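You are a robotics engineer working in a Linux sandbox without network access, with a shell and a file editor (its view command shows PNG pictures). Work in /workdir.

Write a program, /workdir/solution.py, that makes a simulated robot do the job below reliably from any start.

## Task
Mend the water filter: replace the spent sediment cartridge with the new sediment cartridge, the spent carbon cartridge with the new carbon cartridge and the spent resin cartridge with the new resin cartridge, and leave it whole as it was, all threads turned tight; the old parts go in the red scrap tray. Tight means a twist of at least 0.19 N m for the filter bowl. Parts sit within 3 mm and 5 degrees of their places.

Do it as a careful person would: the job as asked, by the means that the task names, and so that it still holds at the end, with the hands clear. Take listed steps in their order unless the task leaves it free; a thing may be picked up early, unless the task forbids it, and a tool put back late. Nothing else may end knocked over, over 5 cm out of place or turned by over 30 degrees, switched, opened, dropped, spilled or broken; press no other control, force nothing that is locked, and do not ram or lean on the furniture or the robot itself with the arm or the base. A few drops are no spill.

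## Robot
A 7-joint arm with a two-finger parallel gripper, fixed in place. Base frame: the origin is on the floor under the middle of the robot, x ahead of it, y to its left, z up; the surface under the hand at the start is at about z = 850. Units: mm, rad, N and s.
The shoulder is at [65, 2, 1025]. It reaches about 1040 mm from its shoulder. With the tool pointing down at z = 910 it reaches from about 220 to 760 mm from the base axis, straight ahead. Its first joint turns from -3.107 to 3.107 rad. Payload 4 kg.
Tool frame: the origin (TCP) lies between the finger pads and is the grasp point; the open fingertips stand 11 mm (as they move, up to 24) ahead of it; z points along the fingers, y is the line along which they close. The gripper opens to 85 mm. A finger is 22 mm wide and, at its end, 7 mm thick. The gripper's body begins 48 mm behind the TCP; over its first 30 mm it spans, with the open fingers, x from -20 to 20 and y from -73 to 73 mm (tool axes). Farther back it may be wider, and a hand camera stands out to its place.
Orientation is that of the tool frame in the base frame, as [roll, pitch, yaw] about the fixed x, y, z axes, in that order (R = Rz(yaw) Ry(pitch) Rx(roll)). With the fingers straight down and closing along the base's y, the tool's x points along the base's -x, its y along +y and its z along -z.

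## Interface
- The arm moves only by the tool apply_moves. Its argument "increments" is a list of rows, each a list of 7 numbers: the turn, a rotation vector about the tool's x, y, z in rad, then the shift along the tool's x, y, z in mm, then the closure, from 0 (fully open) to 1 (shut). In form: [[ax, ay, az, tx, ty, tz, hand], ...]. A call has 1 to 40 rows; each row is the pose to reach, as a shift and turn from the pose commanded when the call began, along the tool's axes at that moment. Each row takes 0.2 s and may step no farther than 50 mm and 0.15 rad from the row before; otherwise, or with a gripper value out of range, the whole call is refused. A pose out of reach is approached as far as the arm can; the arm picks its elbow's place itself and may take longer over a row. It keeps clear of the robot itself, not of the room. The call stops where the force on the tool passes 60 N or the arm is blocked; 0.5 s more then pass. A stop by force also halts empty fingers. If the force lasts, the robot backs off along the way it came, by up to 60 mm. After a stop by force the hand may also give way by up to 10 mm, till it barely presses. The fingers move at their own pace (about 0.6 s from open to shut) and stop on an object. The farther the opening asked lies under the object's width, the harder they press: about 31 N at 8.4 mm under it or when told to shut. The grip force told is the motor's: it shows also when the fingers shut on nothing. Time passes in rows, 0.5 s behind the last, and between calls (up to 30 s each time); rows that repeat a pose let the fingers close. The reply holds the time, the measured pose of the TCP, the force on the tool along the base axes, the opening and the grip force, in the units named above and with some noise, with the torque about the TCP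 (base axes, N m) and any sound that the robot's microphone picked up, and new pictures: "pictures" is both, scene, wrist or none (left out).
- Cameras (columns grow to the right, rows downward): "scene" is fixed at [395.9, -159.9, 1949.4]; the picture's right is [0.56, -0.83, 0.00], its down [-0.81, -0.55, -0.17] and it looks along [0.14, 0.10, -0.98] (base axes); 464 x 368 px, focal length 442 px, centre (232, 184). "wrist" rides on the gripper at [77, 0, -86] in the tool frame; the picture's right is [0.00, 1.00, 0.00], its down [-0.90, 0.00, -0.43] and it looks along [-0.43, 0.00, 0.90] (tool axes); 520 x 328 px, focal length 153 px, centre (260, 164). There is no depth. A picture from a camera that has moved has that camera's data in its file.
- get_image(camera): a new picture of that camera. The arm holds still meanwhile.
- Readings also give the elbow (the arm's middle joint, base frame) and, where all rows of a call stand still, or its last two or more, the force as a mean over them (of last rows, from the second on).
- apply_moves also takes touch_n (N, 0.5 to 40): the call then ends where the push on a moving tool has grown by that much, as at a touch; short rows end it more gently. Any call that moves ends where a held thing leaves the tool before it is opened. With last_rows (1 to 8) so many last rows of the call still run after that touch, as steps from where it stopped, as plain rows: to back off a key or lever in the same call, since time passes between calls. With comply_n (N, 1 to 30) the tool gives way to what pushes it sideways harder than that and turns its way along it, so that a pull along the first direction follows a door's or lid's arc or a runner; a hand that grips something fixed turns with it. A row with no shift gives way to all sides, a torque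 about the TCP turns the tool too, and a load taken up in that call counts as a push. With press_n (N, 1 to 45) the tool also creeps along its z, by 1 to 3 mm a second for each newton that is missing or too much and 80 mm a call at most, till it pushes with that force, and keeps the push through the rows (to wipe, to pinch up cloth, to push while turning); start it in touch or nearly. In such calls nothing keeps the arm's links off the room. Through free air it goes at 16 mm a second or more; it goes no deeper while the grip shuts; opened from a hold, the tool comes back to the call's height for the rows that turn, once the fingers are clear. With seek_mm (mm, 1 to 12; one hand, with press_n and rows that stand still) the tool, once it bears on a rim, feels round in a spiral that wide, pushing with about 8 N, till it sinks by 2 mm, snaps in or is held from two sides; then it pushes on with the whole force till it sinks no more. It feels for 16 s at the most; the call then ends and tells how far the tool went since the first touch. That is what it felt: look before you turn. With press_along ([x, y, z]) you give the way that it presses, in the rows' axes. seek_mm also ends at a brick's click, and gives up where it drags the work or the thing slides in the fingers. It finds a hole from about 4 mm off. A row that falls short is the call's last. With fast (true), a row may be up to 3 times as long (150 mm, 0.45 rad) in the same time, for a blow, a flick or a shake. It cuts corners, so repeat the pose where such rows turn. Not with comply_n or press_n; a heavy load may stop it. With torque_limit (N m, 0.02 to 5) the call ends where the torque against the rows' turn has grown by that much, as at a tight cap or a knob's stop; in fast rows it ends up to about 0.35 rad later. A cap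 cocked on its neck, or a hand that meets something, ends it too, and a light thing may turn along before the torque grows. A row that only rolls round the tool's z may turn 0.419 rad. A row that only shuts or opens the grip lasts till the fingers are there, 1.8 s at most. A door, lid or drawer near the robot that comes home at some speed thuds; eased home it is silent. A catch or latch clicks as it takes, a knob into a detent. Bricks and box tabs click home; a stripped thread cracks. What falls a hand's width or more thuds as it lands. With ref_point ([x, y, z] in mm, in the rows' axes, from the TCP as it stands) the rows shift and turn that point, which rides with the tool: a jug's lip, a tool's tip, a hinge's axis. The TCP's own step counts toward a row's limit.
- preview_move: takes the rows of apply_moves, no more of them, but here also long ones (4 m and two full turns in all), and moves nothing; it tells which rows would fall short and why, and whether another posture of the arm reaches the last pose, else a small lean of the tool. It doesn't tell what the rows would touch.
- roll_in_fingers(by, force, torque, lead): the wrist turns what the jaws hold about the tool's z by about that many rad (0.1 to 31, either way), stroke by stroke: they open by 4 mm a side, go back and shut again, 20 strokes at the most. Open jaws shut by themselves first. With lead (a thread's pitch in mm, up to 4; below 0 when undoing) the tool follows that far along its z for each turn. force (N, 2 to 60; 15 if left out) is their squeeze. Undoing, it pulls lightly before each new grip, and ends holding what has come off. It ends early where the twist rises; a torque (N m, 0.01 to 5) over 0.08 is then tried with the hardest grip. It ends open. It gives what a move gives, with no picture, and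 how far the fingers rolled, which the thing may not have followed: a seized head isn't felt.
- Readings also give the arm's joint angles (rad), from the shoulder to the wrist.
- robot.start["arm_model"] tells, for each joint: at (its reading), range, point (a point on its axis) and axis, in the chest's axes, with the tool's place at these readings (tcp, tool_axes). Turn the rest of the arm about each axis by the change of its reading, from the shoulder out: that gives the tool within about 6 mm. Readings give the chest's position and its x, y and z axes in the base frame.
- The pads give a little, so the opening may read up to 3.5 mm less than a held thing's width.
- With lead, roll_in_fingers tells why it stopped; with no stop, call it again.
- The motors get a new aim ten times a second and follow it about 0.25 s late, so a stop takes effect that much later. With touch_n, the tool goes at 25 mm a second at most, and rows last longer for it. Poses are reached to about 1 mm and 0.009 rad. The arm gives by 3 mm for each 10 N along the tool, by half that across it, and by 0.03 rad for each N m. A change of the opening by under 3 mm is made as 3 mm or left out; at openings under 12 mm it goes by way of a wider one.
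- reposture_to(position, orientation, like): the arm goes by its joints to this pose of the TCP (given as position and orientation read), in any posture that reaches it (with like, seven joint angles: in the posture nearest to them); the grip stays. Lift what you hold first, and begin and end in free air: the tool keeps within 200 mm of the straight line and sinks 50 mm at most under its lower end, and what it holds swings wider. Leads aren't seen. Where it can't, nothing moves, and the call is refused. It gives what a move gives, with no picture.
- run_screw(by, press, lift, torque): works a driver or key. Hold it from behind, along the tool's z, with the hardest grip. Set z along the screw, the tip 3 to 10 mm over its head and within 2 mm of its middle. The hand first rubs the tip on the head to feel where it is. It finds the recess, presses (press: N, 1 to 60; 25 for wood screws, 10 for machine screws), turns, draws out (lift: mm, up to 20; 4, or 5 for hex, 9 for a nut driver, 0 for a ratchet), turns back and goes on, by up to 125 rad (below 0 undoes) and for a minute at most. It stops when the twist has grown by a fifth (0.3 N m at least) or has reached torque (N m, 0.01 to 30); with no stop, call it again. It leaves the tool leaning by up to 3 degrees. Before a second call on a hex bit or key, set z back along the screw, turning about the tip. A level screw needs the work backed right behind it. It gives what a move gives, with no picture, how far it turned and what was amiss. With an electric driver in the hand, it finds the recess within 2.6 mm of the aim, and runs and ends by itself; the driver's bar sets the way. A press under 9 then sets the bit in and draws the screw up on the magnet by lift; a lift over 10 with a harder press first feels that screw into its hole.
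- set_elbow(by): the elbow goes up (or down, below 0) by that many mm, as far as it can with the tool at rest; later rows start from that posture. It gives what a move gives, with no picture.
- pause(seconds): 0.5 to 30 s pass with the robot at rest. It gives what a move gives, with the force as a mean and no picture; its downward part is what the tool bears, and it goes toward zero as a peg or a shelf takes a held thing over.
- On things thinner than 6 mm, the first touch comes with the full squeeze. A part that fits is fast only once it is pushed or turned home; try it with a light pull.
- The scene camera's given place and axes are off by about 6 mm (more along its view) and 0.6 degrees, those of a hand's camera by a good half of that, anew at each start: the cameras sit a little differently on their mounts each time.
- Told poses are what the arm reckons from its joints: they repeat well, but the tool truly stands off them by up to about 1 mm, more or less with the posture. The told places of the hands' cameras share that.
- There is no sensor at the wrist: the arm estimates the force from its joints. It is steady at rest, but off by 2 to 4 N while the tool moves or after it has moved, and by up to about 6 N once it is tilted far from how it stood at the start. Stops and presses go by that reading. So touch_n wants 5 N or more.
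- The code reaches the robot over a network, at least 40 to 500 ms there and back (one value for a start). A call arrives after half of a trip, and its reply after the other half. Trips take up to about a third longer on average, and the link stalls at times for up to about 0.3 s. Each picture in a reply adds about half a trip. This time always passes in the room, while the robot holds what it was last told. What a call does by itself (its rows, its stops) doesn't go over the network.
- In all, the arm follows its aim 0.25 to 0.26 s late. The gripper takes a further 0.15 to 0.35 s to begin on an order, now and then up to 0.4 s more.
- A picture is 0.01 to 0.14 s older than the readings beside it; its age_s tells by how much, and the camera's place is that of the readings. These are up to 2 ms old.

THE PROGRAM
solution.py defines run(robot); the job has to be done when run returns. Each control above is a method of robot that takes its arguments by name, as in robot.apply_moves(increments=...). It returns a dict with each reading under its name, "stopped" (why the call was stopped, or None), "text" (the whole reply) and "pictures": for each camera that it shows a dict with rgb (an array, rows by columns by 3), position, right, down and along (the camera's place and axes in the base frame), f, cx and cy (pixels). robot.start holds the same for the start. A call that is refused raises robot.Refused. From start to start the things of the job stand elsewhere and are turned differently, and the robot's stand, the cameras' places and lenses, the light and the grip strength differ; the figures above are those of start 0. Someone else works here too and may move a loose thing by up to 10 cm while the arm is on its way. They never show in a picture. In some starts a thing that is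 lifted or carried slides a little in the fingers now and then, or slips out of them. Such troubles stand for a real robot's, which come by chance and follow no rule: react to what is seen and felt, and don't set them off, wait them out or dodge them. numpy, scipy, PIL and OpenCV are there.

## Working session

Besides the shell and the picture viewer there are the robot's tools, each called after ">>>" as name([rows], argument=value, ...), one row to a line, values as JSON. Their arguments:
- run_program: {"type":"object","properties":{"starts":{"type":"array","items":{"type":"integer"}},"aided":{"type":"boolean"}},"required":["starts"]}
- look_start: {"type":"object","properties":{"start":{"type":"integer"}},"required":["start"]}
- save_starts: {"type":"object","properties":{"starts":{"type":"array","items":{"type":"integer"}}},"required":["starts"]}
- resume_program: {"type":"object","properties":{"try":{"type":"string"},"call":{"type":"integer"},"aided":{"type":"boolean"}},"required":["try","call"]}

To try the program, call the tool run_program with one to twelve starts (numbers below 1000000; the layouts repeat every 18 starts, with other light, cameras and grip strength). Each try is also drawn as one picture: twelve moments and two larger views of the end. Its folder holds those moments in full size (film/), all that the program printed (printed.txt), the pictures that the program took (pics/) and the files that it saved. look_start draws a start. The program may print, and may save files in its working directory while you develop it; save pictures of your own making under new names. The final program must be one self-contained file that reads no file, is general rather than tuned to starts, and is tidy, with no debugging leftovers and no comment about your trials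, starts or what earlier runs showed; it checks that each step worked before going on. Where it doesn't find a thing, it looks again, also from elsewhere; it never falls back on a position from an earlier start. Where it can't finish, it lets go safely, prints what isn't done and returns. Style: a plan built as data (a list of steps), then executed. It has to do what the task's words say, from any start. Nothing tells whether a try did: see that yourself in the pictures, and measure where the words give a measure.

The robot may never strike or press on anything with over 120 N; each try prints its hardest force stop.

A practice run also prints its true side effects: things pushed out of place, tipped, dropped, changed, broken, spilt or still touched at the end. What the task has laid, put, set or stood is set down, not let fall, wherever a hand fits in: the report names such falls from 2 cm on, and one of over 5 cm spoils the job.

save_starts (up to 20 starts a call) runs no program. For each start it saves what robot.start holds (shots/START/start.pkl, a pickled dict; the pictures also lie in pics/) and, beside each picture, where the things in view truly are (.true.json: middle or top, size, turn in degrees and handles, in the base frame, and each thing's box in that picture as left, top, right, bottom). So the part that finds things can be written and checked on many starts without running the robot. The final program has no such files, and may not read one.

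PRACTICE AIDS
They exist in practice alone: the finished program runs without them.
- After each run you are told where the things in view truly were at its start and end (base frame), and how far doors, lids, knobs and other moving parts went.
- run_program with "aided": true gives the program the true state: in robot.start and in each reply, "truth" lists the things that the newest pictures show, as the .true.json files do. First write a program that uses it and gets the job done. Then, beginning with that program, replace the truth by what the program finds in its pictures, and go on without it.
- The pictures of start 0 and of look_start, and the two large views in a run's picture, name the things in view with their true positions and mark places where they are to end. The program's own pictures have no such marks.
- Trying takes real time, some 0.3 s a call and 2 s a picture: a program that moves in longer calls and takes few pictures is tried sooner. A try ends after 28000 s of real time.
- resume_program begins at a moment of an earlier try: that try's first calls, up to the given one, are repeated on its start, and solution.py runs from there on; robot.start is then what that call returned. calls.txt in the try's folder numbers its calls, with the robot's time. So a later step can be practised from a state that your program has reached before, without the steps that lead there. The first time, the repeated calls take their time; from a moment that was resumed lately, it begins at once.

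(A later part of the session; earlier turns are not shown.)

View /workdir/v/chk.png

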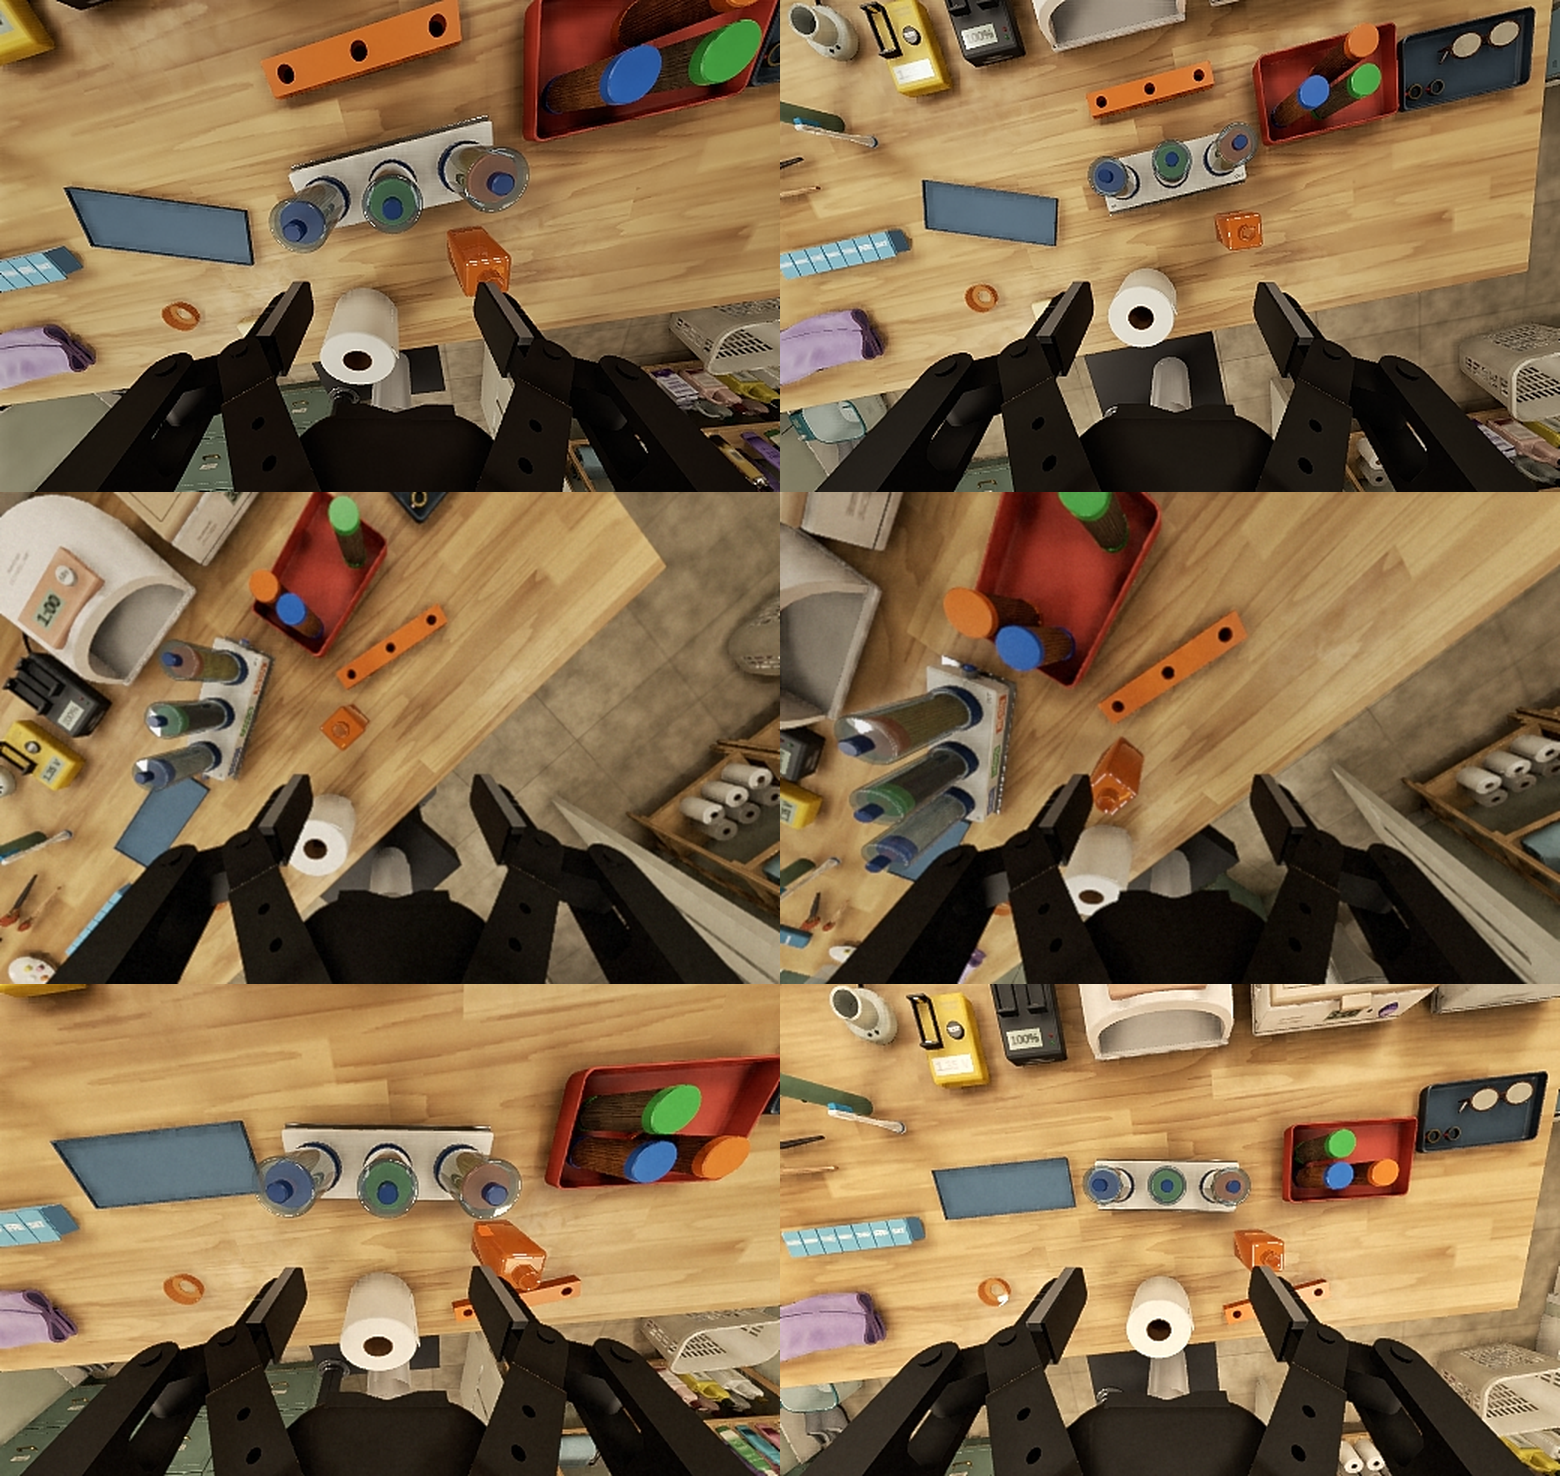

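View /workdir/v/bar045.png

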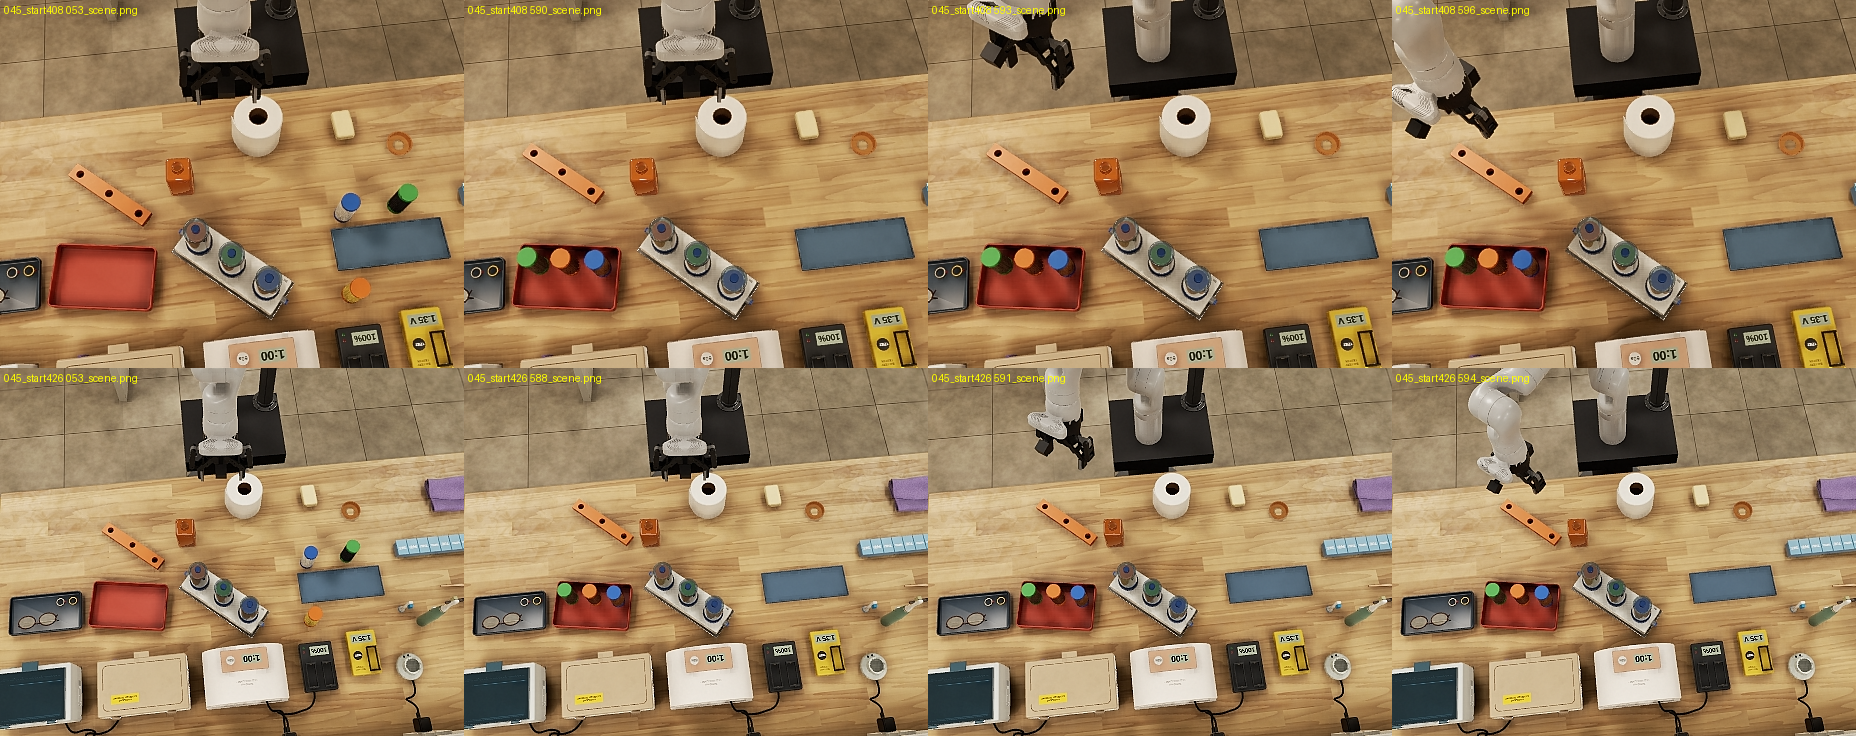

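```bash
cd /workdir && cmp solution.py final_045.py && cmp solution.py runs/045_start418/solution.py && python3 -m py_compile solution.py && echo "final build in place"; grep -n -i "trace\|pickle\|open(\|truth\|debug\|start [0-9]" solution.py; grep -h -v "is mended" runs/045_*/printed.txt
```

```text
final build in place
put the steady bar back: the steady bar is not where it was
put the spent carbon cartridge in the scrap tray: it slipped out of the fingers
put the steady bar back: it slipped out of the fingers
put the steady bar back: the steady bar is not where it was
```

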